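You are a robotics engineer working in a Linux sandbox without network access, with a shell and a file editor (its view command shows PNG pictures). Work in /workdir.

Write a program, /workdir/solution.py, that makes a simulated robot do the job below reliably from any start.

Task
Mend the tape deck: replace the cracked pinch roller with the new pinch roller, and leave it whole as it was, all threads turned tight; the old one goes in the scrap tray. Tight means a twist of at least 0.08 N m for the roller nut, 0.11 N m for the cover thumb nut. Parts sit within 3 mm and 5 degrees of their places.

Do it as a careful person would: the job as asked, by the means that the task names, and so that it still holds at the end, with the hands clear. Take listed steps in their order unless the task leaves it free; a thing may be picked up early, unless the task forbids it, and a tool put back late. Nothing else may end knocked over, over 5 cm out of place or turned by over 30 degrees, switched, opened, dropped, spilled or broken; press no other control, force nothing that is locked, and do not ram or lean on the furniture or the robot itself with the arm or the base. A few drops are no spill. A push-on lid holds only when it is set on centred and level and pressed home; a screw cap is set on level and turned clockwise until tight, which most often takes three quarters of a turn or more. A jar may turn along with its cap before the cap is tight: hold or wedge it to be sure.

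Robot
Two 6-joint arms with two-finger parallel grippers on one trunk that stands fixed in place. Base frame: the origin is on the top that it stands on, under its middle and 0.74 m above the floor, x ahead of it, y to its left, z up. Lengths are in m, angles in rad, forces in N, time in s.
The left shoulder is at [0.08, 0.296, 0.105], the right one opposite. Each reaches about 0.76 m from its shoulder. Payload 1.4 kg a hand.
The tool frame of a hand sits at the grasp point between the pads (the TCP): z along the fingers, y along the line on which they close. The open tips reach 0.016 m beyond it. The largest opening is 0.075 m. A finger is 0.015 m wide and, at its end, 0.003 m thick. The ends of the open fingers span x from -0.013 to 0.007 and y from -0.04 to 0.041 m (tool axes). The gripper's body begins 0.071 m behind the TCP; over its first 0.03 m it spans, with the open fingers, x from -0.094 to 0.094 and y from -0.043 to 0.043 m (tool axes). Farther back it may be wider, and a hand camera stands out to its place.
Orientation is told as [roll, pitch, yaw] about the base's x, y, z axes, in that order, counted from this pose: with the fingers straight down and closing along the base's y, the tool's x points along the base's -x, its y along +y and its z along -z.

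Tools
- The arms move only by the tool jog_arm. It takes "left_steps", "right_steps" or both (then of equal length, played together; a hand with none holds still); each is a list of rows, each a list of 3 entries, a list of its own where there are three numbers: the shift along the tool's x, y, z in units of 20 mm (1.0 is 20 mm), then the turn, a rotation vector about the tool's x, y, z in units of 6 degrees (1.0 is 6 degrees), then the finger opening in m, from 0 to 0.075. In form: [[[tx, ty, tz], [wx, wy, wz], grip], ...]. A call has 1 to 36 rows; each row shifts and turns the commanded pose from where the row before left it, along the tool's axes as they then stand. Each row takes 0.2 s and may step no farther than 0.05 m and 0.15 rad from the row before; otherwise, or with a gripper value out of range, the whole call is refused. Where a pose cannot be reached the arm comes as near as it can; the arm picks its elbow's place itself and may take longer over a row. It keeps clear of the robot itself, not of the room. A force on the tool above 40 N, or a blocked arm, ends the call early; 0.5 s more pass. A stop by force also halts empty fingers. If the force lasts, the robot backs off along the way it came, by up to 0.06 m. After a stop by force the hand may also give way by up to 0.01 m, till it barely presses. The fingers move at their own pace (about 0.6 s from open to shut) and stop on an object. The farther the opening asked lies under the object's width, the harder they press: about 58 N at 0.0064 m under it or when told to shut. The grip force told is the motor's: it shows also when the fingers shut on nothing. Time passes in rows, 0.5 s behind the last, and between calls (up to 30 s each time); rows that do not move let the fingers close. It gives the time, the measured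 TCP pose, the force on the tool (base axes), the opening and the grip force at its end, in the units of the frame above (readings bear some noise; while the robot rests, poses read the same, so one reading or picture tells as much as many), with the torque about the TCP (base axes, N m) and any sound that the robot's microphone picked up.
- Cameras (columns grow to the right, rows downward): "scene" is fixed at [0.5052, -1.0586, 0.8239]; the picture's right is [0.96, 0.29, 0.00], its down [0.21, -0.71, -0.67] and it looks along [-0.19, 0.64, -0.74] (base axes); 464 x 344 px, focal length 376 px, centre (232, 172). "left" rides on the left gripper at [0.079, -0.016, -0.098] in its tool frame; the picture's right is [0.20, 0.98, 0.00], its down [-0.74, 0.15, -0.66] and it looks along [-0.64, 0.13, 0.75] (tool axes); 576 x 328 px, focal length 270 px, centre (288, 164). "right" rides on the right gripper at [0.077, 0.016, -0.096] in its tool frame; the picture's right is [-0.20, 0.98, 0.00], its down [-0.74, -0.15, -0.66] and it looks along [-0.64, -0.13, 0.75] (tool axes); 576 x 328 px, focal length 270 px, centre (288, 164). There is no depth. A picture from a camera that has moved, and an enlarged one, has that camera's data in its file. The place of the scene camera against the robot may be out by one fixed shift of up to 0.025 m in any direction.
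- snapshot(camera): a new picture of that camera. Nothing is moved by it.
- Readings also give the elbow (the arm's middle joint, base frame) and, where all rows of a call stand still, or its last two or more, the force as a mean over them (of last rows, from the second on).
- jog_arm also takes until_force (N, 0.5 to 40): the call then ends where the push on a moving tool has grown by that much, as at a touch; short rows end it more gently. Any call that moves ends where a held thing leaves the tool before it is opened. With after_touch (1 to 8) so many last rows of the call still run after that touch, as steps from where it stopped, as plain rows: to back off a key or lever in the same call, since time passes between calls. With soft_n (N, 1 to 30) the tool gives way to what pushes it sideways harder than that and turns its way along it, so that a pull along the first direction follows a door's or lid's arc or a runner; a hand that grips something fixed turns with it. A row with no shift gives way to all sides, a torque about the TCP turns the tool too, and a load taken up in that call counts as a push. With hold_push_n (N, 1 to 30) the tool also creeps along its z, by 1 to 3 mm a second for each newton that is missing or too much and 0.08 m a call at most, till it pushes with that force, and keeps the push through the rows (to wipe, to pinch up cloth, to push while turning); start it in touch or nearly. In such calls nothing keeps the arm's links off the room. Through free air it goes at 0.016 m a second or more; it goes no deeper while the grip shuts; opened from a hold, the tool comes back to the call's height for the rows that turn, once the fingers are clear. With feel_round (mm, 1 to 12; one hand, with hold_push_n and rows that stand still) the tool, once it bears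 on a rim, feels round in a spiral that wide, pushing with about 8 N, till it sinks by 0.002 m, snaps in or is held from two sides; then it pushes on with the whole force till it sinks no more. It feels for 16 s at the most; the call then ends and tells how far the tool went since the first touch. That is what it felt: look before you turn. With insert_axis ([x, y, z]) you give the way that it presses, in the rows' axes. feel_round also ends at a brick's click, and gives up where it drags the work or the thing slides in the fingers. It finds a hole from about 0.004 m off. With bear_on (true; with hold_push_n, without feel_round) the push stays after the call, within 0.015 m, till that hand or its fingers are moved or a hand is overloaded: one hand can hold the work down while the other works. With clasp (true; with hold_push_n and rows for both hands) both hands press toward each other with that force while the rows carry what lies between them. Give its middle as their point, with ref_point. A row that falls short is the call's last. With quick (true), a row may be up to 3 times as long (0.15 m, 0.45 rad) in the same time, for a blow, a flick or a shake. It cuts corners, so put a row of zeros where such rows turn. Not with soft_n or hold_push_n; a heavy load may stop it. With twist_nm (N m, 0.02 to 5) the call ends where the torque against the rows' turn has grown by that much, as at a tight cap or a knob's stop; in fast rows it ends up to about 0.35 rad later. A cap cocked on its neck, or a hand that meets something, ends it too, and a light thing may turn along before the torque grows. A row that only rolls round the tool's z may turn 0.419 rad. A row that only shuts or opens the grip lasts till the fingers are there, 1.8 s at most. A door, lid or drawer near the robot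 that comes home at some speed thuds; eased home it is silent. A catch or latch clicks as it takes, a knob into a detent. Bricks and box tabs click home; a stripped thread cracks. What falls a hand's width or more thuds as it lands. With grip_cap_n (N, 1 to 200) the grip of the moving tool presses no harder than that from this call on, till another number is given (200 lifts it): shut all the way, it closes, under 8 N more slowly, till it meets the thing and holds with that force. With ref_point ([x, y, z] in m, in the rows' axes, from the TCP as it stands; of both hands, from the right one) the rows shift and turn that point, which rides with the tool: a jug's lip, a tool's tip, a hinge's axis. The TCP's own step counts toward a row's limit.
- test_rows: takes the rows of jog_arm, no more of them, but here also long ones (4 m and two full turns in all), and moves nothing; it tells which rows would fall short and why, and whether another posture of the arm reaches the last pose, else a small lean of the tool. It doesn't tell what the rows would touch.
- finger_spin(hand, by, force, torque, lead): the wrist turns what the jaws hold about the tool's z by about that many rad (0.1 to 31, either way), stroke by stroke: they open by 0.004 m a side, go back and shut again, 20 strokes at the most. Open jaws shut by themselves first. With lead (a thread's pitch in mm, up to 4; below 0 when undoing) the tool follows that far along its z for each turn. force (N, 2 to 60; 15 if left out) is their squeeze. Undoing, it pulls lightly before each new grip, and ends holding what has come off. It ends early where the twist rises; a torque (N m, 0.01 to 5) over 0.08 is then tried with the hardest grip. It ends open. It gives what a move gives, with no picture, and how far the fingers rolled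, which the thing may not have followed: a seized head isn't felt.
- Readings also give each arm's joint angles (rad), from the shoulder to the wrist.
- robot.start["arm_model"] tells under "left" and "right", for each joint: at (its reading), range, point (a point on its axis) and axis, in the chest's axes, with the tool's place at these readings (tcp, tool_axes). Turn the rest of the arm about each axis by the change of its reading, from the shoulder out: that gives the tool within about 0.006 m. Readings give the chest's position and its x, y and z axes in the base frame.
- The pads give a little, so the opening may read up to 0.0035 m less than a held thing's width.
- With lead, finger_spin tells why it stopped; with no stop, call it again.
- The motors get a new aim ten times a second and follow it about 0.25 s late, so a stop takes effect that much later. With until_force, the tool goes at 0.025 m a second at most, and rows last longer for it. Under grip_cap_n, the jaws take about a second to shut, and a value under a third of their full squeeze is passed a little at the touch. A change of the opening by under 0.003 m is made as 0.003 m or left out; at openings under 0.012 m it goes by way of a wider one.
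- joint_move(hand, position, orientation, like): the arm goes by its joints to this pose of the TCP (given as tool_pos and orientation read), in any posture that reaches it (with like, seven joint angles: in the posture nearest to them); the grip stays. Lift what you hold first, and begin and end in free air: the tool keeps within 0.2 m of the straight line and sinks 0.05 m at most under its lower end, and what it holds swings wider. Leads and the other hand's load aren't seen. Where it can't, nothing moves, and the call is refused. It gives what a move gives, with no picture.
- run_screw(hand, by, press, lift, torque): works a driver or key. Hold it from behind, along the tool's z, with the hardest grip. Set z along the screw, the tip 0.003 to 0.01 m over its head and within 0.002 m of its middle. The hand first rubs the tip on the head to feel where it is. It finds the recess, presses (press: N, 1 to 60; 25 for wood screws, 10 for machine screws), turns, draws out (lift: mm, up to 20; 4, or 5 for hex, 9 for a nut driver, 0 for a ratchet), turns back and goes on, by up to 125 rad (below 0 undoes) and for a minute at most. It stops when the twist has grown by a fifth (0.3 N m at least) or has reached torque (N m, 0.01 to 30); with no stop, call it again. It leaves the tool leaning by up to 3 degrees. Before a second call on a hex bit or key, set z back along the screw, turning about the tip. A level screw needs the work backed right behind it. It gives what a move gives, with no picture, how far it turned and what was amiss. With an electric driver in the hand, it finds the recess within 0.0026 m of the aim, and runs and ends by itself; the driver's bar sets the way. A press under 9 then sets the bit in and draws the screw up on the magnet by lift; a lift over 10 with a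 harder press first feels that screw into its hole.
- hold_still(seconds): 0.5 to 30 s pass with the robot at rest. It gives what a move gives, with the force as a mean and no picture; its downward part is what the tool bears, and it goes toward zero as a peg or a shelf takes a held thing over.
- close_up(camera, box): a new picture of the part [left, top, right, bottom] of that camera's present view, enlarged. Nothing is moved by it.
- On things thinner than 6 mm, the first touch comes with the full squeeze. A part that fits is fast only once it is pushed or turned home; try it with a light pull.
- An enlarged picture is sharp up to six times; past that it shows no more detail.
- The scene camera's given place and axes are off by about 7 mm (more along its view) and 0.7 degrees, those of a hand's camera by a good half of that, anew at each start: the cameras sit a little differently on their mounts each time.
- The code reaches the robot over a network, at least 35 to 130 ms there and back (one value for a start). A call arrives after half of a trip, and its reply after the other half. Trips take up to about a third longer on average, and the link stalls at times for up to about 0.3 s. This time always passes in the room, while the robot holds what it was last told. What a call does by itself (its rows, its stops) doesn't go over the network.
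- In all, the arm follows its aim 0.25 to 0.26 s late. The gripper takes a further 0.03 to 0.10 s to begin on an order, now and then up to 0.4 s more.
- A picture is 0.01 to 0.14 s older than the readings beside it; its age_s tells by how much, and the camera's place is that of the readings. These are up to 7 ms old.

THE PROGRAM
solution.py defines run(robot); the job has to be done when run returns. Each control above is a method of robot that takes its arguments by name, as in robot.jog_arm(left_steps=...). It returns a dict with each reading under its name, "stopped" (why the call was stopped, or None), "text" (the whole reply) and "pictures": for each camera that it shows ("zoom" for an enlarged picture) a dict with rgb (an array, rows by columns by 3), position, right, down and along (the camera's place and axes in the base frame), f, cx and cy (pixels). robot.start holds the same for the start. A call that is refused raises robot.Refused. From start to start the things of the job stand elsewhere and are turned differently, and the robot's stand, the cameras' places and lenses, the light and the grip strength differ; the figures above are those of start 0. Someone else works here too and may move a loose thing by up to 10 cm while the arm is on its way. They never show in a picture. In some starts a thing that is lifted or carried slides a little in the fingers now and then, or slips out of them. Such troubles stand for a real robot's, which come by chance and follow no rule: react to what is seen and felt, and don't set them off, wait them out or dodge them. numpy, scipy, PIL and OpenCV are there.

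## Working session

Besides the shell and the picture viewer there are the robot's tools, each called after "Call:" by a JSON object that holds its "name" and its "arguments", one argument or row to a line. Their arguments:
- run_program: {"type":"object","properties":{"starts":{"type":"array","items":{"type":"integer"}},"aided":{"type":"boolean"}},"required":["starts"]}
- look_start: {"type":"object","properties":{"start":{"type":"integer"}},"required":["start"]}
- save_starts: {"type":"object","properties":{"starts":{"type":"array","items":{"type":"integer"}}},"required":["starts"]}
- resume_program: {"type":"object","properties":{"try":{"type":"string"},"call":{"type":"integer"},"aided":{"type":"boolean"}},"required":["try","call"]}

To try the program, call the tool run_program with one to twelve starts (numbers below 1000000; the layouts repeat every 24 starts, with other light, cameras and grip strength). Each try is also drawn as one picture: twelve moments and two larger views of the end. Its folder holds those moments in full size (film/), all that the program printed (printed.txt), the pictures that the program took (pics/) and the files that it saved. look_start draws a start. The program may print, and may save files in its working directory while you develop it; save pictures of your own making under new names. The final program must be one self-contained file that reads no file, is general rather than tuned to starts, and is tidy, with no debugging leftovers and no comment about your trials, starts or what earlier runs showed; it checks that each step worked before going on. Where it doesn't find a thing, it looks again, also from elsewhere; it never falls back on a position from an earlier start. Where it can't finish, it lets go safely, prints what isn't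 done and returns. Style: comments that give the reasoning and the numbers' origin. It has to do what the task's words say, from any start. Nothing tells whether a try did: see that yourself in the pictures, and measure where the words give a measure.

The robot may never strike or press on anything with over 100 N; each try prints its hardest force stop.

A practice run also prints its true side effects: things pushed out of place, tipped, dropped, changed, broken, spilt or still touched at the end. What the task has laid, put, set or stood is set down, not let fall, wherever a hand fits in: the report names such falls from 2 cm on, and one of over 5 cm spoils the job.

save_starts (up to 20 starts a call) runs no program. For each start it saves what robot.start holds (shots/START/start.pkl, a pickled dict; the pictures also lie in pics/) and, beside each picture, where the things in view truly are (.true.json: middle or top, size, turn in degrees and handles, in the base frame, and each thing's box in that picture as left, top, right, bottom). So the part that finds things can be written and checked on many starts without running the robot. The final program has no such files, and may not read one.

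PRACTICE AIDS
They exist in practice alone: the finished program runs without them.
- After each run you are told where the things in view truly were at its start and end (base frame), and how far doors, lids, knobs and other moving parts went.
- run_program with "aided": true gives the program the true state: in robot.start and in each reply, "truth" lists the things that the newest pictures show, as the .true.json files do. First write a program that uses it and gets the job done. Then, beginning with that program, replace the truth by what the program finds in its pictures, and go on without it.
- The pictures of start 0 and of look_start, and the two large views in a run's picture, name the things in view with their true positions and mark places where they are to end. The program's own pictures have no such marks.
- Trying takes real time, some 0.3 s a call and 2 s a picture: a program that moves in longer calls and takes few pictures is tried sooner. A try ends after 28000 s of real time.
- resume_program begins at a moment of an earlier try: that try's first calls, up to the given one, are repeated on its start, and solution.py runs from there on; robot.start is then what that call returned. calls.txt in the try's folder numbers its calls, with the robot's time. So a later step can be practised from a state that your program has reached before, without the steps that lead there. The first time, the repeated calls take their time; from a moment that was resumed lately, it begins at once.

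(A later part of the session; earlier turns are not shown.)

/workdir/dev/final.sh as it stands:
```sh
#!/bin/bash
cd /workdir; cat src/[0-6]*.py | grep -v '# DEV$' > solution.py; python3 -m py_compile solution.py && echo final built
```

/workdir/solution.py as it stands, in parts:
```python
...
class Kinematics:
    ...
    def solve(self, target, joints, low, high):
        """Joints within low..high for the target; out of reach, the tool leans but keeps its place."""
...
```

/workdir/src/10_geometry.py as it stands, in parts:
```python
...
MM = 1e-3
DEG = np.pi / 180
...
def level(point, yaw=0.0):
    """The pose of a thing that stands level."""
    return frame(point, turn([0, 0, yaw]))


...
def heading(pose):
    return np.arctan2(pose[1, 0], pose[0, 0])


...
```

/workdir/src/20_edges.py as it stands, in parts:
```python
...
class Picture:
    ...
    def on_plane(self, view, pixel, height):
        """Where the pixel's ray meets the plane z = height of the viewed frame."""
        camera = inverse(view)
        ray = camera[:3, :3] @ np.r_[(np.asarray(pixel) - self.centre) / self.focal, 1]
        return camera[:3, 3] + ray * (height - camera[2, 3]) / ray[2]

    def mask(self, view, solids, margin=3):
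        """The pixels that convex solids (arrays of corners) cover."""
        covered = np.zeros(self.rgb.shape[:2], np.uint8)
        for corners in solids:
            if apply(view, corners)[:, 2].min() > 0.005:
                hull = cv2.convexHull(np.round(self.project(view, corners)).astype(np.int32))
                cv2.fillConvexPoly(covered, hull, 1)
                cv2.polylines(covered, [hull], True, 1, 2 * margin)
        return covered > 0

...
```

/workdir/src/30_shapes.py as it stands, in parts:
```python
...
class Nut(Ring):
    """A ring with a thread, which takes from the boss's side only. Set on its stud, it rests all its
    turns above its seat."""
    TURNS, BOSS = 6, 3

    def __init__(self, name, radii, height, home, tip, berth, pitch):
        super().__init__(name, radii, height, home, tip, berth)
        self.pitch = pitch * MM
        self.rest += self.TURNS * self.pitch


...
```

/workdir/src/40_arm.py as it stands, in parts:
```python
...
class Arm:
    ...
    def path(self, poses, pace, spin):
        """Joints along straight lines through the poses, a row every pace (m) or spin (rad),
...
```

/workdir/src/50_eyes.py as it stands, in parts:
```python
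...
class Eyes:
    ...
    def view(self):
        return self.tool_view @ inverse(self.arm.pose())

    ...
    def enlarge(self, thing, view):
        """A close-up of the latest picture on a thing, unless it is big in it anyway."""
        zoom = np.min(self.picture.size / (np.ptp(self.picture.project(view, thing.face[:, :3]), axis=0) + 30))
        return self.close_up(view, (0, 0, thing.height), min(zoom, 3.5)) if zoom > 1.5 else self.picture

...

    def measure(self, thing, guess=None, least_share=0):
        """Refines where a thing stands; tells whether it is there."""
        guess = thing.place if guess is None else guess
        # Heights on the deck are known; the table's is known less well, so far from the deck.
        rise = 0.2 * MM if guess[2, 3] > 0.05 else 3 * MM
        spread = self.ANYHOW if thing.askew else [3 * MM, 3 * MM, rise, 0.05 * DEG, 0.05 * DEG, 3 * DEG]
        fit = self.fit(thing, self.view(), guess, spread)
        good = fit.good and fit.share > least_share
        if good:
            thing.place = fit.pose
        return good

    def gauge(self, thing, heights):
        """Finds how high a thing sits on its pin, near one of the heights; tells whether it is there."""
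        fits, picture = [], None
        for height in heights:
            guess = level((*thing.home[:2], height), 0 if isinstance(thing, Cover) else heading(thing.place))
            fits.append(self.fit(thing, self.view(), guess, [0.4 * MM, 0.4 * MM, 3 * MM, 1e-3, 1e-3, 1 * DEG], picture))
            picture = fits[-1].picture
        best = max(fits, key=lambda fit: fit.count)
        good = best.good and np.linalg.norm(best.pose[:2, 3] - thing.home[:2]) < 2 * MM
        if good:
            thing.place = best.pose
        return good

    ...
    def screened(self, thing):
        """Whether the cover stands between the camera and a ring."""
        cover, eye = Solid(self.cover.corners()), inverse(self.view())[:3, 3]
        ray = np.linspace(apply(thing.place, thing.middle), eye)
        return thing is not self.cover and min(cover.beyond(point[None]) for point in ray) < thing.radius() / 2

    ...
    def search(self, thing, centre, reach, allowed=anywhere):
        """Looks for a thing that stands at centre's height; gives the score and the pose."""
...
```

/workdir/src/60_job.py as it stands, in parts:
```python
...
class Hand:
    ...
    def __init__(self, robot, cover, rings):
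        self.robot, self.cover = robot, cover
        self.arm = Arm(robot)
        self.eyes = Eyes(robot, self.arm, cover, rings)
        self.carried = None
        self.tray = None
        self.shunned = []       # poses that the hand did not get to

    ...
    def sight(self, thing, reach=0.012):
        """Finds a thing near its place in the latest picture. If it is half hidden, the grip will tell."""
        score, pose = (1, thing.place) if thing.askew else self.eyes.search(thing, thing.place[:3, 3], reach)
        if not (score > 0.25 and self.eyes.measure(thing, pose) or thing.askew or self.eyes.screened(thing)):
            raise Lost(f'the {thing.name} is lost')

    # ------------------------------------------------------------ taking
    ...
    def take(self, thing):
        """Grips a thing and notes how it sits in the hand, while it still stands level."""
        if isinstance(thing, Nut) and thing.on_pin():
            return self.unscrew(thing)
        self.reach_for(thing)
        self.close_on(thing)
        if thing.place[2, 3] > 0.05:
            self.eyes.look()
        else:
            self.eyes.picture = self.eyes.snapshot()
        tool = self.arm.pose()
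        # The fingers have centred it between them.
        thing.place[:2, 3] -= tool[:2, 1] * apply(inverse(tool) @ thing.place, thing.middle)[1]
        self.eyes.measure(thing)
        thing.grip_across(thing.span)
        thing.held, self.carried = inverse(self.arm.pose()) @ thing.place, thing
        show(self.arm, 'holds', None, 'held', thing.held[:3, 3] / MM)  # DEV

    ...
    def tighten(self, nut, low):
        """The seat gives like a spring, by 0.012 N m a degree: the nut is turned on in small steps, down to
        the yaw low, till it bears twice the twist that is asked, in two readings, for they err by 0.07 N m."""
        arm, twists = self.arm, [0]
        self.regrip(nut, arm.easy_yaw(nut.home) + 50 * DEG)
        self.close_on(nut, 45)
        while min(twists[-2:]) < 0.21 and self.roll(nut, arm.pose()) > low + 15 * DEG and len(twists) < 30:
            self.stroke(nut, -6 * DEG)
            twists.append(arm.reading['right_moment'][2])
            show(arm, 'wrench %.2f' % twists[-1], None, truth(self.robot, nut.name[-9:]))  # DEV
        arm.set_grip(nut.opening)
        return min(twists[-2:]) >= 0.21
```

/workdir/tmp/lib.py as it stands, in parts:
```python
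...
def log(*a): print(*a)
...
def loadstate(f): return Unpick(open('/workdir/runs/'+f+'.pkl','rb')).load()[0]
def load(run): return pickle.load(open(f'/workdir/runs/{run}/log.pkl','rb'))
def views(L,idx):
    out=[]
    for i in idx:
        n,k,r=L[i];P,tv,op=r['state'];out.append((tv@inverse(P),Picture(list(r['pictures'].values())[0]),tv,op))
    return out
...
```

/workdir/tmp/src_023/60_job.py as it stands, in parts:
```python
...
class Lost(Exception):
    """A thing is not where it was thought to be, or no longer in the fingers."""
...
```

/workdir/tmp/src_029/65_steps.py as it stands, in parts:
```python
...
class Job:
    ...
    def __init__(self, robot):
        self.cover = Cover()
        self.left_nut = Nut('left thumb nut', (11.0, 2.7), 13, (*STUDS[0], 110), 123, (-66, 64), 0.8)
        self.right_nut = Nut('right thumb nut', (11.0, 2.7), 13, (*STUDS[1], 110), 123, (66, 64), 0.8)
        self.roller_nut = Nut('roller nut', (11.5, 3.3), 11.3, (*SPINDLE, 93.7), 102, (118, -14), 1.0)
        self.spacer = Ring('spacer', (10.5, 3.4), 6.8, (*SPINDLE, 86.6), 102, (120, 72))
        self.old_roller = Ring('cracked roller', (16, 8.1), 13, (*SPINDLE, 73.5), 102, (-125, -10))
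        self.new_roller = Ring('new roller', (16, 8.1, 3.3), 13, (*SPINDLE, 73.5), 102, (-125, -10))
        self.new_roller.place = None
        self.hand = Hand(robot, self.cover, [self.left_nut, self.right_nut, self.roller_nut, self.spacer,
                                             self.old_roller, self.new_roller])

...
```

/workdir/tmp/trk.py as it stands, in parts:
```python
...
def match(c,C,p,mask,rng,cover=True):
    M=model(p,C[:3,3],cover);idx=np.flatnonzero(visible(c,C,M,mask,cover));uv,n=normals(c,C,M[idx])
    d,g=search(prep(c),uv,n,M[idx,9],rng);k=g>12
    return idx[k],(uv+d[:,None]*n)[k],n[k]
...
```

```bash
cd /workdir && tail -42 runs/030_start20/trace.txt | cut -c1-220
```

```text
[239 517s]   fit roller nut 0.81 67/83 [116.3 -14.3  68.5] d [ 0.4 -0.  -0. ] [-0.  0.  0.] 
[239 517s] STATE s5 real 1286
[244 517s] chose room 10 lean 0 roll 20
[247 521s]   look 0.99 91 [ 0.4 -0.5 -0.1] [-0.1  0.2 -0.1]
[247 521s]   search roller nut 0.53 [107.8 -15.8  79.8]
[248 521s]   fit roller nut 0.45 37/83 [108.2 -16.2  68.5] d [ 0.4 -0.4 -0. ] [-0. -0.  0.] 
[249 523s] FAILED ^^^^^^^^^^^^^^^^^^^^^^^^^^^^^^^^^^^^^^^^^^^^^^^^^^^^^^^^^^^^^^^^^^^^^^^^^^^^^^^^^^^^^^^^^^^^^^^^^^^^
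  File "solution.py", line 1885, in drop
    H.take(thing);H.draw_off()
    ~~~~~~^^^^^^^
  File "solution.py", line 1435, in take
    self.reach_for(thing)
    ~~~~~~~~~~~~~~^^^^^^^
  File "solution.py", line 1401, in reach_for
    self.sight(thing)
    ~~~~~~~~~~^^^^^^^
  File "solution.py", line 1348, in sight
    raise Lost(f'the {thing.name} is lost')
<run_path>.Lost: the roller nut is lost
 [('roller nut', [120.0, -11.0, 74.0], 0)]
[250 525s]  File "solution.py", line 1874, in run
    try: main(REC)
         ~~~~^^^^^
  File "solution.py", line 1918, in main
    try: tumble(robot,job,job.roller_nut,rng)
         ~~~~~~^^^^^^^^^^^^^^^^^^^^^^^^^^^^^^
  File "solution.py", line 1910, in tumble
    drop(robot,job,thing,rng,where=np.array([.105,.0])+rng.normal(0,.006,2),lean=rng.uniform(30,45)*rng.choice([-1,1])*DEG)
    ~~~~^^^^^^^^^^^^^^^^^^^^^^^^^^^^^^^^^^^^^^^^^^^^^^^^^^^^^^^^^^^^^^^^^^^^^^^^^^^^^^^^^^^^^^^^^^^^^^^^^^^^^^^^^^^^^^^^^^^
  File "solution.py", line 1885, in drop
    H.take(thing);H.draw_off()
    ~~~~~~^^^^^^^
  File "solution.py", line 1435, in take
    self.reach_for(thing)
    ~~~~~~~~~~~~~~^^^^^^^
  File "solution.py", line 1401, in reach_for
    self.sight(thing)
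    ~~~~~~~~~~^^^^^^^
  File "solution.py", line 1348, in sight
    raise Lost(f'the {thing.name} is lost')
<run_path>.Lost: the roller nut is lost
```

```bash
cd /workdir && cat tmp/pic.py; python3 tmp/pic.py 030_start20 tmp/a.png 2 1.2 238 239 247 248
```

```text
"""pic.py run out cols scale call call ... : tiles the pictures of these calls (gamma lifted)"""
exec(open('/workdir/tmp/lib.py').read())
L=load(sys.argv[1]);cols=int(sys.argv[3]);fx=float(sys.argv[4]);ims=[]
for a in sys.argv[5:]:
    i=int(a)
    while not L[i][2].get('pictures') or L[i][0]=='jog_arm': i-=1
    rgb=list(L[i][2]['pictures'].values())[0]['rgb']
    im=cv2.resize((255*(rgb[...,::-1]/255)**.7).astype(np.uint8),(int(576*fx),int(328*fx)),interpolation=cv2.INTER_CUBIC)
    cv2.putText(im,str(i),(5,18),0,.6,(0,255,0),2);ims.append(im)
while len(ims)%cols: ims.append(0*ims[0])
cv2.imwrite(sys.argv[2],np.vstack([np.hstack(ims[i:i+cols]) for i in range(0,len(ims),cols)]))
```

View /workdir/tmp/a.png

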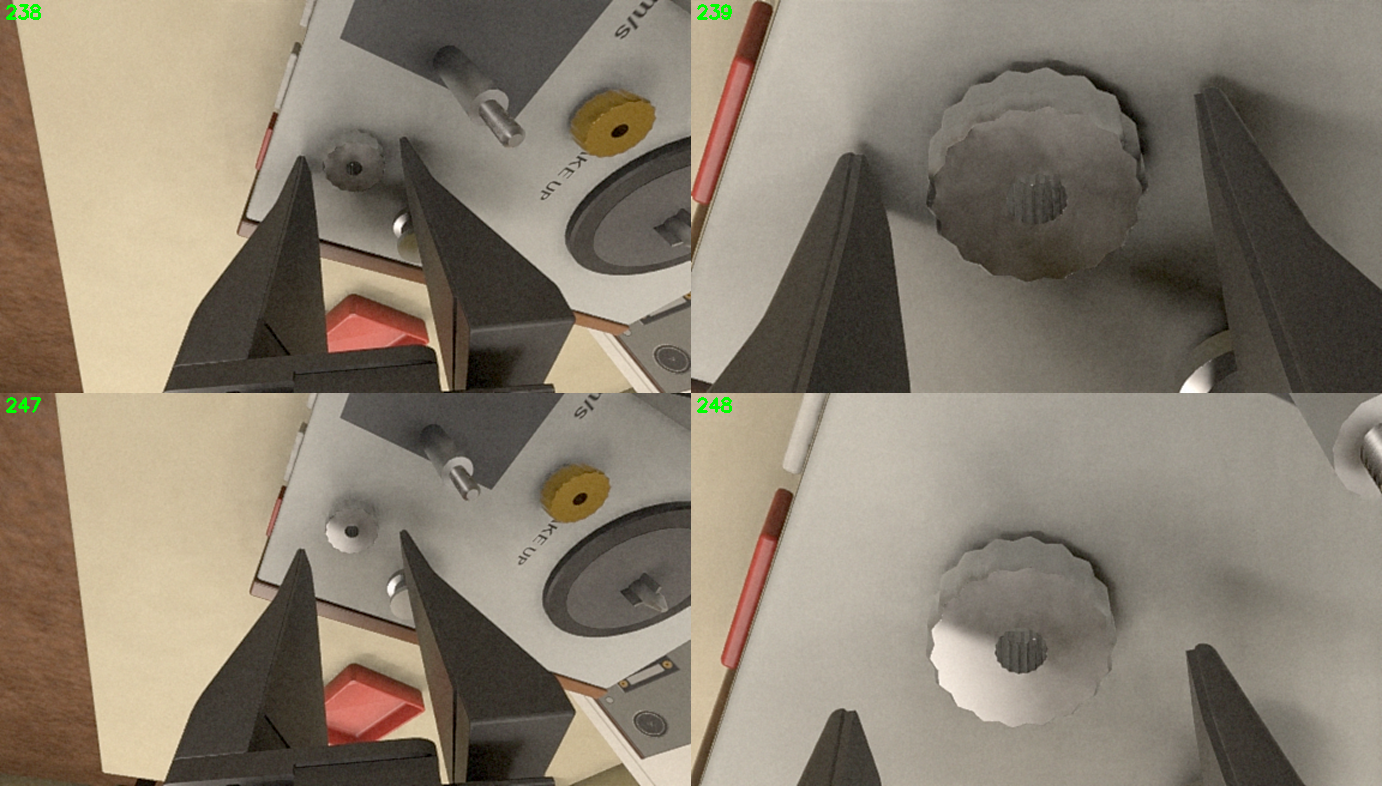

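```bash
cd /workdir && cat > tmp/t40.py <<'EOF'
import re,glob,collections
import numpy as np
st=collections.defaultdict(list)
for f in sorted(glob.glob('runs/02[6-9]_*/trace.txt')+glob.glob('runs/03*_*/trace.txt')):
    T=open(f).read().splitlines()
    for i,(z,a,b) in enumerate(zip(T,T[1:],T[2:])):
        m=re.match(r'\[(\d+) \d+s\]   search (.*) (\S+) \[(.*)\]',a);n=re.match(r'\[(\d+) \d+s\]   fit (.*) (\S+) (\d+)/(\d+) \[([^\]]*)\] d \[([^\]]*)\]',b)
        if m and n and 'search' not in z and m[2]==n[2]:
            st[m[2]].append((float(n[3]),float(m[3]),int(n[4]),f[5:-10],int(m[1]),n[6]))
for k,v in st.items():
    v.sort();print(k,len(v),'share pct',np.percentile([x[0] for x in v],[0,2,10,50]),'score pct',np.percentile([x[1] for x in v],[0,2,10,50]))
    for x in v[:7]:
        if x[0]<.66: print('    ',x)
EOF
python3 tmp/t40.py
```

```text
left thumb nut 152 share pct [0.17  0.19  0.733 0.9  ] score pct [0.25   0.2904 0.692  0.8   ]
     (0.17, 0.27, 13, '027_start78', 794, '-65.3  39.4  68.5')
     (0.18, 0.29, 14, '027_start78', 776, '-65.6  39.4  68.5')
     (0.18, 0.31, 14, '027_start78', 690, '-65.5  39.4  68.5')
     (0.19, 0.25, 15, '027_start78', 672, '-65.6  39.4  68.5')
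     (0.19, 0.27, 15, '027_start78', 654, '-65.5  39.4  68.5')
     (0.42, 0.67, 33, '027_start75', 107, '-78.3 -15.3 110. ')
     (0.45, 0.64, 35, '027_start75', 92, '-77.9 -14.7 110. ')
right thumb nut 98 share pct [0.77   0.8082 0.86   0.91  ] score pct [0.7  0.73 0.75 0.84]
head cover 122 share pct [0.26   0.7878 0.89   0.94  ] score pct [0.3    0.5442 0.57   0.79  ]
     (0.26, 0.3, 29, '029_start6', 1047, ' 11.9 133.7  68.4')
     (0.28, 0.33, 43, '029_start12', 934, ' 11.5 133.2  67.9')
roller nut 166 share pct [0.39 0.45 0.69 0.88] score pct [0.46 0.51 0.56 0.69]
     (0.39, 0.7, 32, '027_start73', 587, '53.9  6.  68.5')
     (0.43, 0.71, 36, '027_start73', 566, '54.2  5.9 68.5')
     (0.45, 0.49, 37, '027_start72', 294, '116.5 -12.3  68.4')
     (0.45, 0.53, 37, '030_start20', 247, '108.2 -16.2  68.5')
     (0.45, 0.74, 37, '027_start73', 545, '53.6  6.1 68.5')
     (0.46, 0.76, 38, '027_start73', 608, '53.6  6.1 68.5')
     (0.47, 0.88, 39, '027_start72', 274, '54.  -8.5 68.3')
spacer 135 share pct [0.34   0.7972 0.864  0.92  ] score pct [0.42   0.6564 0.79   0.9   ]
     (0.34, 0.5, 27, '029_start5', 701, '20.3 -4.6 88.9')
     (0.47, 0.43, 37, '029_start5', 739, '118.8 -80.1   1.8')
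cracked roller 68 share pct [0.7    0.7068 0.76   0.88  ] score pct [0.6    0.6134 0.627  0.68  ]
new roller 70 share pct [0.51  0.539 0.769 0.895] score pct [0.69   0.7314 0.779  0.9   ]
     (0.51, 0.83, 74, '029_start5', 874, '-91.2 -32.3  68.5')
     (0.52, 0.82, 76, '029_start9', 767, '-124.8   -8.8   68.6')
     (0.57, 0.76, 82, '029_start9', 747, '  2.5 132.1 109.9')
     (0.59, 0.89, 86, '029_start9', 777, '-124.8   -9.    68.6')
     (0.61, 0.84, 89, '029_start5', 894, '-125.1  -11.8   68.6')
     (0.64, 0.91, 93, '029_start5', 904, '-125.2  -12.    68.6')
```

```bash
cd /workdir && python3 - <<'EOF'
def sub(p,a,b):
    s=open(p).read(); assert s.count(a)==1,(p,a,s.count(a)); open(p,'w').write(s.replace(a,b))
sub('src/50_eyes.py','''    def measure(self, thing, guess=None, least_share=0):
        """Refines where a thing stands; tells whether it is there."""
        guess = thing.place if guess is None else guess
        # Heights on the deck are known; the table's is known less well, so far from the deck.
        rise = 0.2 * MM if guess[2, 3] > 0.05 else 3 * MM
        spread = self.ANYHOW if thing.askew else [3 * MM, 3 * MM, rise, 0.05 * DEG, 0.05 * DEG, 3 * DEG]
        fit = self.fit(thing, self.view(), guess, spread)
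''','''    def best_fit(self, thing, guesses, spread):
        picture = self.enlarge(thing, self.view() @ guesses[0])
        return max((self.fit(thing, self.view(), guess, spread, picture) for guess in guesses), key=lambda fit: fit.count)

    def measure(self, thing, *guesses, least_share=0):
        """Refines where a thing stands, from the best of the guesses; tells whether it is there."""
        # Heights on the deck are known; the table's is known less well, so far from the deck.
        rise = 0.2 * MM if guesses[0][2, 3] > 0.05 else 3 * MM
        spread = self.ANYHOW if thing.askew else [3 * MM, 3 * MM, rise, 0.05 * DEG, 0.05 * DEG, 3 * DEG]
        fit = self.best_fit(thing, guesses, spread)
''')
sub('src/50_eyes.py','''        fits, picture = [], None
        for height in heights:
            guess = level((*thing.home[:2], height), 0 if isinstance(thing, Cover) else heading(thing.place))
            fits.append(self.fit(thing, self.view(), guess, [0.4 * MM, 0.4 * MM, 3 * MM, 1e-3, 1e-3, 1 * DEG], picture))
            picture = fits[-1].picture
        best = max(fits, key=lambda fit: fit.count)
        good = best.good and np.linalg.norm(best.pose[:2, 3] - thing.home[:2]) < 2 * MM
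        if good:
            thing.place = best.pose
''','''        yaw = 0 if thing is self.cover else heading(thing.place)
        guesses = [level((*thing.home[:2], height), yaw) for height in heights]
        fit = self.best_fit(thing, guesses, [0.4 * MM, 0.4 * MM, 3 * MM, 1e-3, 1e-3, 1 * DEG])
        good = fit.good and np.linalg.norm(fit.pose[:2, 3] - thing.home[:2]) < 2 * MM
        if good:
            thing.place = fit.pose
''')
sub('src/50_eyes.py','''        return max((self.fit(thing, self.view(), guess, spread, picture) for guess in guesses), key=lambda fit: fit.count)
''','''        fits = [self.fit(thing, self.view(), guess, spread, picture) for guess in guesses]
        return max(fits, key=lambda fit: fit.count)
''')
sub('src/60_job.py','''        score, pose = (1, thing.place) if thing.askew else self.eyes.search(thing, thing.place[:3, 3], reach)
        if not (score > 0.25 and self.eyes.measure(thing, pose) or thing.askew or self.eyes.screened(thing)):
            raise Lost(f'the {thing.name} is lost')
''','''        if thing.askew:
            self.eyes.measure(thing, thing.place)
            return
        score, pose = self.eyes.search(thing, thing.place[:3, 3], reach)
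        # On a shiny nut the search may take the foot for the top, so the known place is tried too.
        if not (score > 0.25 and self.eyes.measure(thing, pose, thing.place) or self.eyes.screened(thing)):
            raise Lost(f'the {thing.name} is lost')
''')
sub('src/60_job.py','''        self.eyes.measure(thing)
''','''        self.eyes.measure(thing, thing.place)
''')
EOF
grep -n "measure(" src/*.py
cat > tmp/t41.py <<'EOF'
exec(open('/workdir/tmp/lib.py').read())
job=loadstate('030_start20/s5');E=job.hand.eyes;L=load('030_start20')
(view,p0,tv,op),(_,p1,_,_)=views(L,[247,248]);(view,_,_,_),=views(L,[248])
E.view=lambda:view;E.picture=p0;E.enlarge=lambda *a:p1;job.hand.arm.opening=op
job.hand.sight(job.roller_nut);print(job.roller_nut.place[:3,3]/MM)
EOF
python3 tmp/t41.py
```

```text
src/50_eyes.py:125:    def measure(self, thing, *guesses, least_share=0):
src/60_job.py:191:                    sure = eyes.measure(thing, pose, least_share=0.75 if fallen else 0.55)
src/60_job.py:214:            self.eyes.measure(thing, thing.place)
src/60_job.py:218:        if not (score > 0.25 and self.eyes.measure(thing, pose, thing.place) or self.eyes.screened(thing)):
src/60_job.py:315:        self.eyes.measure(thing, thing.place)
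  search roller nut 0.53 [107.83 -15.76  79.78]
  fit roller nut 0.45 37/83 [108.2  -16.16  68.46] d [ 0.37 -0.41 -0.02] [-0. -0.  0.] 
  fit roller nut 0.89 74/83 [116.43 -14.24  68.47] d [ 0.1   0.02 -0.  ] [ 0.  0. -0.] 
[116.43 -14.24  68.47]
```

```bash
cd /workdir && python3 - <<'EOF'
def sub(p,a,b):
    s=open(p).read(); assert s.count(a)==1,(p,a,s.count(a)); open(p,'w').write(s.replace(a,b))
sub('src/30_shapes.py','''    turns above its seat."""''','''    turns above its seat. twist is what the task calls tight (N m)."""''')
sub('src/30_shapes.py','''    def __init__(self, name, radii, height, home, tip, berth, pitch):
        super().__init__(name, radii, height, home, tip, berth)
        self.pitch = pitch * MM
''','''    def __init__(self, name, radii, height, home, tip, berth, pitch, twist):
        super().__init__(name, radii, height, home, tip, berth)
        self.pitch, self.twist = pitch * MM, twist
''')
sub('src/65_steps.py',"(-66, 64), 0.8)","(-66, 64), 0.8, 0.11)")
sub('src/65_steps.py',"(66, 64), 0.8)","(66, 64), 0.8, 0.11)")
sub('src/65_steps.py',"(118, -14), 1.0)","(118, -14), 1.0, 0.08)")
sub('src/60_job.py','''        the yaw low, till it bears twice the twist that is asked, in two readings, for they err by 0.07 N m."""
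        arm, twists = self.arm, [0]
''','''        the yaw low, till two readings pass its twist by nearly twice the 0.07 N m that they may err by."""
        arm, twists, enough = self.arm, [0], nut.twist + 0.13
''')
sub('src/60_job.py',"while min(twists[-2:]) < 0.21 and","while min(twists[-2:]) < enough and")
sub('src/60_job.py',"return min(twists[-2:]) >= 0.21","return min(twists[-2:]) >= enough")
EOF
cat > tmp/t42.py <<'EOF'
exec(open('/workdir/tmp/lib.py').read())
import re
# jumps of things far from the hand (someone else) and natural slips
for d in sorted(glob.glob('runs/02[3-9]_*')+glob.glob('runs/03*')):
    if not os.path.exists(d+'/log.pkl'): continue
    try: L=pickle.load(open(d+'/log.pkl','rb'))
    except Exception as e: print(d,'bad');continue
    last={};out=[]
    for i,(n,k,r) in enumerate(L):
        for t in r.get('truth',[]) or []:
            if 'centre' in t and any(x in t['name'] for x in ('new pinch','scrap tray')):
                v=np.array(t['centre'])*1e3
                if t['name'] in last and last[t['name']][2]<20 and v[2]<20 and np.linalg.norm(v-last[t['name']])>15: out.append((i,t['name'],(v-last[t['name']]).round().tolist()))
                last[t['name']]=v
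    slips=[i for i,(n,k,r) in enumerate(L) if 'left the tool' in str(r.get('stopped'))]
    print(d[5:],len(L),out[:3],slips,flush=True)
EOF
timeout 560 python3 tmp/t42.py
```

```text
023_start0 593 [] []
023_start1 276 [] []
023_start11 231 [] []
023_start14 629 [] []
023_start15 656 [] []
023_start19 307 [] []
023_start2 574 [] []
023_start20 313 [] []
023_start3 631 [] []
023_start5 667 [] []
024_start20 48 [] []
025_start24 502 [] []
025_start26 714 [(310, 'new pinch roller', [-54.0, -11.0, 0.0])] [265]
025_start30 737 [] []
025_start33 306 [] [70]
025_start35 268 [] []
025_start43 263 [] []
025_start44 327 [] []
025_start49 708 [] []
025_start52 741 [] []
025_start55 18 [] []
025_start58 914 [] [810, 823, 836, 892, 901, 909]
025_start60 330 [] []
026_start33 699 [] []
026_start35 771 [] []
026_start43 766 [] []
026_start44 735 [] []
026_start45 679 [] []
026_start47 681 [] []
026_start55 708 [] []
026_start60 736 [] []
026_start61 693 [] []
026_start66 665 [] []
026_start70 708 [] []
027_start72 1812 [] [80, 164]
027_start73 1036 [] [652]
027_start74 798 [] [367]
027_start75 239 [] []
027_start76 343 [] []
027_start77 229 [] []
027_start78 797 [] []
027_start80 358 [] []
027_start82 785 [] []
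027_start86 729 [] []
027_start87 276 [] [172]
027_start94 113 [] [74]
028_start0 382 [] []
028_start1 1186 [] [80]
028_start2 421 [] []
028_start3 576 [] []
029_start10 863 [(588, 'new pinch roller', [-429.0, -666.0, -718.0]), (589, 'new pinch roller', [26.0, -725.0, -24.0])] []
029_start12 938 [] [744]
029_start4 817 [] [318]
029_start5 1188 [] []
029_start6 1211 [] []
029_start7 941 [(762, 'new pinch roller', [-65.0, -11.0, 0.0])] []
029_start8 1380 [] []
029_start9 977 [] []
030_start1 849 [] []
030_start11 853 [] []
030_start12 957 [] []
030_start15 840 [] []
030_start19 890 [] []
030_start20 251 [] []
030_start5 916 [] []
030_start6 891 [] []
```

```bash
cd /workdir && dev/final.sh && cat > tmp/lint.py <<'EOF'
import ast,re,builtins,collections
src=open('solution.py').read();T=ast.parse(src)
loads=collections.Counter()
for n in ast.walk(T):
    if isinstance(n,ast.Name) and isinstance(n.ctx,ast.Load): loads[n.id]+=1
    if isinstance(n,ast.Attribute) and isinstance(n.ctx,ast.Load): loads[n.attr]+=1
defs=set()
for n in ast.walk(T):
    if isinstance(n,(ast.FunctionDef,ast.ClassDef)): defs.add(n.name)
    if isinstance(n,ast.Name) and isinstance(n.ctx,ast.Store): defs.add(n.id)
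    if isinstance(n,ast.Attribute) and isinstance(n.ctx,ast.Store): defs.add(n.attr)
    if isinstance(n,ast.alias): defs.add(n.asname or n.name)
    if isinstance(n,ast.arg): defs.add(n.arg)
    if isinstance(n,ast.ExceptHandler) and n.name: defs.add(n.name)
print('never read:',sorted(d for d in defs if not loads[d] and not d.startswith('_')))
print('undefined:',sorted({n.id for n in ast.walk(T) if isinstance(n,ast.Name) and n.id not in defs and not hasattr(builtins,n.id)}))
for f in ast.walk(T):
    if isinstance(f,ast.FunctionDef):
        st={n.id for n in ast.walk(f) if isinstance(n,ast.Name) and isinstance(n.ctx,ast.Store)}|{a.arg for a in f.args.args}
        ld={n.id for n in ast.walk(f) if isinstance(n,ast.Name) and isinstance(n.ctx,ast.Load)}
        u=[x for x in st-ld if not x.startswith('_') and x!='self']
        if u: print('unused in',f.name,u)
print('long:',[i+1 for i,l in enumerate(src.splitlines()) if len(l)>120],'lines',len(src.splitlines()))
print([l for l in src.splitlines() if re.search(r'\blog\(|\bshow\(|truth|open\(|DEV|print\(',l)])
EOF
python3 tmp/lint.py; grep -n "on_plane\|information" solution.py
```

```text
final built
never read: ['on_plane', 'run']
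undefined: []
unused in lying ['propped']
long: [] lines 1801
['        colour = cv2.GaussianBlur(np.log(self.colour + 20), (0, 0), 0.8)', "        print('The pinch roller is replaced, and all three nuts are tight.')", "        print(f'Stopped: {trouble}. Not done:', '; '.join(name for name, _ in steps))"]
257:    def on_plane(self, view, pixel, height):
320:        self.information = np.zeros((6, 6))
339:                self.information = weighted @ jacobian
340:                step = np.linalg.solve(self.information + prior,
```

```bash
cd /workdir && python3 - <<'EOF'
def sub(p,a,b):
    s=open(p).read(); assert s.count(a)==1,(p,a,s.count(a)); open(p,'w').write(s.replace(a,b))
s=open('src/20_edges.py').read()
a=s.index("    def on_plane(");b=s.index("    def mask(")
open('src/20_edges.py','w').write(s[:a]+s[b:])
sub('src/20_edges.py',"        self.information = np.zeros((6, 6))\n","")
sub('src/20_edges.py','''                self.information = weighted @ jacobian
                step = np.linalg.solve(self.information + prior,
''','''                step = np.linalg.solve(weighted @ jacobian + prior,
''')
EOF
dev/final.sh && python3 tmp/lint.py | head -4 && python3 tmp/t41.py | tail -1 && cp solution.py tmp/final_031.py && rm -rf tmp/src_031 && cp -r src tmp/src_031
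```

```text
final built
never read: ['run']
undefined: []
unused in lying ['propped']
long: [] lines 1793
[116.43 -14.24  68.47]
```

Call:
{"name": "run_program", "arguments": {
  "starts": [96,97,98,99,100,101,102,103,104,105,106,107]
}}

```text
start 96: the program ran to its end; ended at 1405 s after 858 calls; force stops 0; side effects: none; picture: runs/031_start96/film.png
truly, at the start (base frame, m): new pinch roller middle [0.117, -0.137, 0.007], turned -136.0 degrees; head cover middle [0.297, -0.382, 0.09], turned -46.0 degrees; cover thumb nut middle [0.248, -0.332, 0.116], turned -46.0 degrees; cover thumb nut middle [0.346, -0.432, 0.117], turned 67.0 degrees; deck scrap top [0.442, -0.64, 0.004], turned -82.0 degrees; tape deck middle [0.36, -0.321, 0.062], turned -46.0 degrees; scrap tray middle [0.442, -0.64, 0.013], turned -82.0 degrees; leaflet middle [0.55, -0.099, 0.133], turned -43.0 degrees
truly, at the end (base frame, m): head cover middle [0.295, -0.382, 0.089], turned -46.0 degrees; cover thumb nut middle [0.248, -0.332, 0.116], turned -37.0 degrees; cover thumb nut middle [0.345, -0.432, 0.116], turned 105.0 degrees; cracked pinch roller middle [0.443, -0.636, 0.011], turned -21.0 degrees; deck scrap top [0.442, -0.64, 0.004], turned -82.0 degrees; tape deck middle [0.36, -0.321, 0.062], turned -46.0 degrees; scrap tray middle [0.442, -0.64, 0.013], turned -82.0 degrees; leaflet middle [0.55, -0.099, 0.133], turned -43.0 degrees
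The pinch roller is replaced, and all three nuts are tight.

start 97: the program ran to its end; ended at 1223 s after 700 calls; force stops 0; side effects: none; picture: runs/031_start97/film.png
truly, at the start (base frame, m): new pinch roller middle [0.157, -0.18, 0.007], turned -26.0 degrees; head cover middle [0.298, -0.381, 0.09], turned -45.0 degrees; cover thumb nut middle [0.248, -0.331, 0.116], turned -45.0 degrees; cover thumb nut middle [0.347, -0.431, 0.116], turned -42.0 degrees; deck scrap top [0.493, -0.567, 0.004], turned -54.0 degrees; tape deck middle [0.36, -0.319, 0.062], turned -45.0 degrees; scrap tray middle [0.493, -0.567, 0.013], turned -54.0 degrees
truly, at the end (base frame, m): head cover middle [0.297, -0.381, 0.089], turned -45.0 degrees; cover thumb nut middle [0.248, -0.331, 0.116], turned -35.0 degrees; cover thumb nut middle [0.347, -0.431, 0.116], turned -158.0 degrees; cracked pinch roller middle [0.492, -0.576, 0.011], turned 128.0 degrees; deck scrap top [0.493, -0.567, 0.004], turned -54.0 degrees; tape deck middle [0.36, -0.319, 0.062], turned -45.0 degrees; scrap tray middle [0.493, -0.567, 0.013], turned -54.0 degrees; leaflet middle [0.633, -0.158, 0.133], turned -51.0 degrees
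The pinch roller is replaced, and all three nuts are tight.

start 98: the program ran to its end; ended at 1227 s after 693 calls; force stops 0; side effects: none; picture: runs/031_start98/film.png
truly, at the start (base frame, m): new pinch roller middle [0.159, -0.162, 0.007], turned -79.0 degrees; head cover middle [0.298, -0.38, 0.09], turned -45.0 degrees; cover thumb nut middle [0.249, -0.331, 0.116], turned -45.0 degrees; cover thumb nut middle [0.348, -0.43, 0.116], turned -45.0 degrees; deck scrap top [0.488, -0.604, 0.004], turned -54.0 degrees; tape deck middle [0.361, -0.318, 0.062], turned -45.0 degrees; scrap tray middle [0.488, -0.604, 0.013], turned -54.0 degrees; leaflet middle [0.557, -0.086, 0.133], turned -52.0 degrees
truly, at the end (base frame, m): head cover middle [0.297, -0.38, 0.089], turned -45.0 degrees; cover thumb nut middle [0.249, -0.331, 0.116], turned -38.0 degrees; cover thumb nut middle [0.348, -0.43, 0.116], turned -98.0 degrees; cracked pinch roller middle [0.482, -0.603, 0.011], turned 123.0 degrees; deck scrap top [0.488, -0.604, 0.004], turned -54.0 degrees; tape deck middle [0.361, -0.318, 0.062], turned -45.0 degrees; scrap tray middle [0.488, -0.604, 0.013], turned -54.0 degrees; leaflet middle [0.557, -0.086, 0.133], turned -52.0 degrees
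The pinch roller is replaced, and all three nuts are tight.

start 99: the program ran to its end; ended at 1179 s after 694 calls; force stops 0; side effects: none; picture: runs/031_start99/film.png
truly, at the start (base frame, m): new pinch roller middle [0.228, -0.086, 0.007], turned -89.0 degrees; head cover middle [0.298, -0.38, 0.09], turned -45.0 degrees; cover thumb nut middle [0.249, -0.331, 0.116], turned -45.0 degrees; cover thumb nut middle [0.348, -0.43, 0.116], turned -64.0 degrees; deck scrap top [0.586, -0.521, 0.004], turned -68.0 degrees; tape deck middle [0.361, -0.318, 0.062], turned -45.0 degrees; scrap tray middle [0.586, -0.521, 0.013], turned -68.0 degrees
truly, at the end (base frame, m): head cover middle [0.297, -0.38, 0.089], turned -45.0 degrees; cover thumb nut middle [0.249, -0.331, 0.116], turned -37.0 degrees; cover thumb nut middle [0.348, -0.43, 0.116], turned -144.0 degrees; cracked pinch roller middle [0.584, -0.522, 0.011], turned 133.0 degrees; deck scrap top [0.587, -0.52, 0.004], turned -68.0 degrees; tape deck middle [0.361, -0.318, 0.062], turned -45.0 degrees; scrap tray middle [0.587, -0.52, 0.013], turned -68.0 degrees; leaflet middle [0.652, -0.186, 0.133], turned -40.0 degrees
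The pinch roller is replaced, and all three nuts are tight.

start 100: the program ran to its end; ended at 1342 s after 840 calls; force stops 0; side effects: none; picture: runs/031_start100/film.png
truly, at the start (base frame, m): new pinch roller middle [0.172, -0.109, 0.007], turned -103.0 degrees; head cover middle [0.297, -0.382, 0.09], turned -45.0 degrees; cover thumb nut middle [0.248, -0.332, 0.116], turned -45.0 degrees; cover thumb nut middle [0.347, -0.432, 0.117], turned 15.0 degrees; deck scrap top [0.571, -0.492, 0.004], turned -47.0 degrees; tape deck middle [0.36, -0.32, 0.062], turned -45.0 degrees; scrap tray middle [0.571, -0.492, 0.013], turned -47.0 degrees
truly, at the end (base frame, m): head cover middle [0.297, -0.382, 0.089], turned -45.0 degrees; cover thumb nut middle [0.248, -0.332, 0.116], turned -74.0 degrees; cover thumb nut middle [0.347, -0.432, 0.116], turned -71.0 degrees; cracked pinch roller middle [0.569, -0.501, 0.011], turned 128.0 degrees; deck scrap top [0.571, -0.492, 0.004], turned -47.0 degrees; tape deck middle [0.36, -0.32, 0.062], turned -45.0 degrees; scrap tray middle [0.571, -0.492, 0.013], turned -47.0 degrees; leaflet middle [0.558, -0.144, 0.133], turned -45.0 degrees
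The pinch roller is replaced, and all three nuts are tight.

start 101: the program ran to its end; ended at 1214 s after 713 calls; force stops 0; side effects: none; picture: runs/031_start101/film.png
truly, at the start (base frame, m): new pinch roller middle [0.121, -0.14, 0.007], turned 118.0 degrees; head cover middle [0.298, -0.38, 0.09], turned -45.0 degrees; cover thumb nut middle [0.249, -0.331, 0.116], turned -45.0 degrees; cover thumb nut middle [0.348, -0.43, 0.116], turned -45.0 degrees; deck scrap top [0.616, -0.512, 0.004], turned -69.0 degrees; tape deck middle [0.361, -0.318, 0.062], turned -45.0 degrees; leaflet middle [0.556, -0.095, 0.133], turned -43.0 degrees
truly, at the end (base frame, m): head cover middle [0.298, -0.379, 0.089], turned -45.0 degrees; cover thumb nut middle [0.249, -0.331, 0.116], turned -39.0 degrees; cover thumb nut middle [0.348, -0.43, 0.116], turned -102.0 degrees; cracked pinch roller middle [0.61, -0.512, 0.011], turned 133.0 degrees; deck scrap top [0.612, -0.507, 0.004], turned -70.0 degrees; tape deck middle [0.361, -0.318, 0.062], turned -45.0 degrees; scrap tray middle [0.612, -0.507, 0.013], turned -70.0 degrees; leaflet middle [0.556, -0.095, 0.133], turned -43.0 degrees
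The pinch roller is replaced, and all three nuts are tight.

start 102: the program ran to its end; ended at 1246 s after 744 calls; force stops 0; side effects: none; picture: runs/031_start102/film.png
truly, at the start (base frame, m): new pinch roller middle [0.258, -0.114, 0.007], turned -122.0 degrees; head cover middle [0.298, -0.38, 0.09], turned -45.0 degrees; cover thumb nut middle [0.249, -0.331, 0.116], turned -45.0 degrees; cover thumb nut middle [0.348, -0.43, 0.116], turned -45.0 degrees; deck scrap top [0.511, -0.561, 0.004], turned -25.0 degrees; tape deck middle [0.361, -0.318, 0.062], turned -45.0 degrees; leaflet middle [0.514, -0.026, 0.133], turned -51.0 degrees; scrap tray middle [0.511, -0.561, 0.013], turned -25.0 degrees
truly, at the end (base frame, m): head cover middle [0.298, -0.381, 0.089], turned -45.0 degrees; cover thumb nut middle [0.348, -0.43, 0.116], turned -116.0 degrees; cracked pinch roller middle [0.507, -0.56, 0.011], turned 130.0 degrees; deck scrap top [0.511, -0.56, 0.004], turned -25.0 degrees; tape deck middle [0.361, -0.318, 0.062], turned -45.0 degrees; scrap tray middle [0.511, -0.56, 0.013], turned -25.0 degrees; leaflet middle [0.514, -0.026, 0.133], turned -51.0 degrees
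The pinch roller is replaced, and all three nuts are tight.

start 103: the program ran to its end; ended at 1215 s after 718 calls; force stops 0; side effects: none; picture: runs/031_start103/film.png
truly, at the start (base frame, m): new pinch roller middle [0.212, -0.037, 0.007], turned 164.0 degrees; head cover middle [0.298, -0.38, 0.09], turned -45.0 degrees; cover thumb nut middle [0.249, -0.331, 0.116], turned -45.0 degrees; cover thumb nut middle [0.348, -0.43, 0.116], turned -69.0 degrees; deck scrap top [0.633, -0.484, 0.004], turned -83.0 degrees; tape deck middle [0.361, -0.318, 0.062], turned -45.0 degrees
truly, at the end (base frame, m): head cover middle [0.298, -0.379, 0.089], turned -45.0 degrees; cover thumb nut middle [0.249, -0.331, 0.116], turned -24.0 degrees; cover thumb nut middle [0.348, -0.43, 0.116], turned -123.0 degrees; cracked pinch roller middle [0.629, -0.483, 0.011], turned 137.0 degrees; deck scrap top [0.633, -0.482, 0.004], turned -84.0 degrees; tape deck middle [0.361, -0.318, 0.062], turned -45.0 degrees; scrap tray middle [0.633, -0.482, 0.013], turned -84.0 degrees; leaflet middle [0.595, -0.113, 0.133], turned -37.0 degrees
The pinch roller is replaced, and all three nuts are tight.

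start 104: the program ran to its end; ended at 1225 s after 682 calls; force stops 0; side effects: none; picture: runs/031_start104/film.png
truly, at the start (base frame, m): new pinch roller middle [0.129, -0.156, 0.007], turned -18.0 degrees; head cover middle [0.298, -0.38, 0.09], turned -45.0 degrees; cover thumb nut middle [0.249, -0.331, 0.116], turned -45.0 degrees; cover thumb nut middle [0.348, -0.43, 0.116], turned -69.0 degrees; deck scrap top [0.465, -0.633, 0.004], turned -22.0 degrees; tape deck middle [0.361, -0.318, 0.062], turned -45.0 degrees; scrap tray middle [0.465, -0.633, 0.013], turned -22.0 degrees
truly, at the end (base frame, m): head cover middle [0.299, -0.382, 0.089], turned -45.0 degrees; cover thumb nut middle [0.249, -0.331, 0.116], turned -38.0 degrees; cover thumb nut middle [0.348, -0.43, 0.116], turned -127.0 degrees; cracked pinch roller middle [0.46, -0.63, 0.011], turned -19.0 degrees; deck scrap top [0.465, -0.633, 0.004], turned -22.0 degrees; tape deck middle [0.361, -0.318, 0.062], turned -45.0 degrees; scrap tray middle [0.465, -0.633, 0.013], turned -22.0 degrees; leaflet middle [0.587, -0.147, 0.133], turned -40.0 degrees
The pinch roller is replaced, and all three nuts are tight.

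start 105: the program ran to its end; ended at 1256 s after 735 calls; force stops 0; side effects: none; picture: runs/031_start105/film.png
truly, at the start (base frame, m): new pinch roller middle [0.243, -0.057, 0.007], turned 58.0 degrees; head cover middle [0.298, -0.38, 0.09], turned -45.0 degrees; cover thumb nut middle [0.249, -0.331, 0.116], turned -45.0 degrees; cover thumb nut middle [0.348, -0.43, 0.116], turned -68.0 degrees; deck scrap top [0.585, -0.599, 0.004], turned -35.0 degrees; tape deck middle [0.361, -0.318, 0.062], turned -45.0 degrees; scrap tray middle [0.585, -0.599, 0.013], turned -35.0 degrees
truly, at the end (base frame, m): head cover middle [0.297, -0.38, 0.089], turned -45.0 degrees; cover thumb nut middle [0.249, -0.331, 0.116], turned -33.0 degrees; cover thumb nut middle [0.348, -0.43, 0.116], turned -151.0 degrees; cracked pinch roller middle [0.583, -0.597, 0.011], turned -6.0 degrees; deck scrap top [0.584, -0.6, 0.004], turned -35.0 degrees; tape deck middle [0.361, -0.318, 0.062], turned -45.0 degrees; scrap tray middle [0.584, -0.6, 0.013], turned -35.0 degrees; leaflet middle [0.657, -0.193, 0.133], turned -50.0 degrees
The pinch roller is replaced, and all three nuts are tight.

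start 106: the program ran to its end; ended at 1326 s after 786 calls; force stops 0; side effects: none; picture: runs/031_start106/film.png
truly, at the start (base frame, m): new pinch roller middle [0.132, -0.087, 0.007], turned 5.0 degrees; head cover middle [0.298, -0.38, 0.09], turned -45.0 degrees; cover thumb nut middle [0.249, -0.331, 0.116], turned -45.0 degrees; cover thumb nut middle [0.348, -0.43, 0.116], turned -65.0 degrees; deck scrap top [0.567, -0.568, 0.004], turned -22.0 degrees; tape deck middle [0.361, -0.318, 0.062], turned -45.0 degrees; leaflet middle [0.521, -0.026, 0.133], turned -46.0 degrees; scrap tray middle [0.567, -0.568, 0.013], turned -22.0 degrees
truly, at the end (base frame, m): head cover middle [0.297, -0.38, 0.089], turned -45.0 degrees; cover thumb nut middle [0.249, -0.331, 0.116], turned -40.0 degrees; cover thumb nut middle [0.348, -0.43, 0.116], turned -152.0 degrees; cracked pinch roller middle [0.569, -0.561, 0.011], turned -5.0 degrees; deck scrap top [0.567, -0.568, 0.004], turned -22.0 degrees; tape deck middle [0.361, -0.318, 0.062], turned -45.0 degrees; scrap tray middle [0.567, -0.568, 0.013], turned -22.0 degrees; leaflet middle [0.521, -0.026, 0.133], turned -46.0 degrees
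The pinch roller is replaced, and all three nuts are tight.

start 107: the program ran to its end; ended at 1272 s after 756 calls; force stops 0; side effects: none; picture: runs/031_start107/film.png
truly, at the start (base frame, m): new pinch roller middle [0.024, -0.121, 0.007], turned 19.0 degrees; head cover middle [0.298, -0.381, 0.089], turned -45.0 degrees; cover thumb nut middle [0.248, -0.331, 0.116], turned -45.0 degrees; cover thumb nut middle [0.347, -0.431, 0.116], turned -80.0 degrees; deck scrap top [0.428, -0.657, 0.004], turned -45.0 degrees; tape deck middle [0.36, -0.319, 0.062], turned -45.0 degrees; scrap tray middle [0.428, -0.657, 0.013], turned -45.0 degrees; leaflet middle [0.521, -0.035, 0.133], turned -54.0 degrees
truly, at the end (base frame, m): head cover middle [0.296, -0.381, 0.089], turned -46.0 degrees; cover thumb nut middle [0.347, -0.431, 0.116], turned -168.0 degrees; cracked pinch roller middle [0.426, -0.654, 0.011], turned -26.0 degrees; deck scrap top [0.428, -0.657, 0.004], turned -45.0 degrees; tape deck middle [0.36, -0.319, 0.062], turned -45.0 degrees; scrap tray middle [0.428, -0.657, 0.013], turned -45.0 degrees; leaflet middle [0.521, -0.035, 0.133], turned -54.0 degrees
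The pinch roller is replaced, and all three nuts are tight.
```

```bash
cd /workdir && cmp solution.py tmp/final_031.py && echo same; ls runs/031_start102 runs/031_start102/film; ls runs/031_start102/pics | tail -5; tail -12 runs/031_start102/calls.txt | cut -c1-220; for s in 96 97 98 99 100 101 102 103 104 105 106 107; do echo $s $(grep -c "left the tool" runs/031_start$s/calls.txt) $(grep -ci "thud\|crack" runs/031_start$s/calls.txt); done
```

```text
same
runs/031_start102:
calls.txt
film
film.png
pics
printed.txt
solution.py

runs/031_start102/film:
00_0s.png
01_31s.png
02_84s.png
03_126s.png
04_185s.png
05_292s.png
06_413s.png
07_638s.png
08_747s.png
09_875s.png
10_1083s.png
11_1246s.png
786_zoom.png
793_right.json
793_right.png
794_zoom.json
794_zoom.png
733 1232.3 s jog_arm
734 1233.3 s jog_arm
735 1233.4 s snapshot
736 1233.5 s close_up
737 1234.6 s jog_arm
738 1237.8 s jog_arm
739 1238.8 s jog_arm
740 1239.8 s jog_arm
741 1241.4 s jog_arm
742 1243.0 s jog_arm
743 1244.0 s jog_arm
744 1245.6 s jog_arm
96 0 0
97 0 0
98 0 0
99 0 0
100 0 0
101 0 0
102 0 0
103 0 0
104 0 0
105 0 0
106 0 0
107 0 0
```

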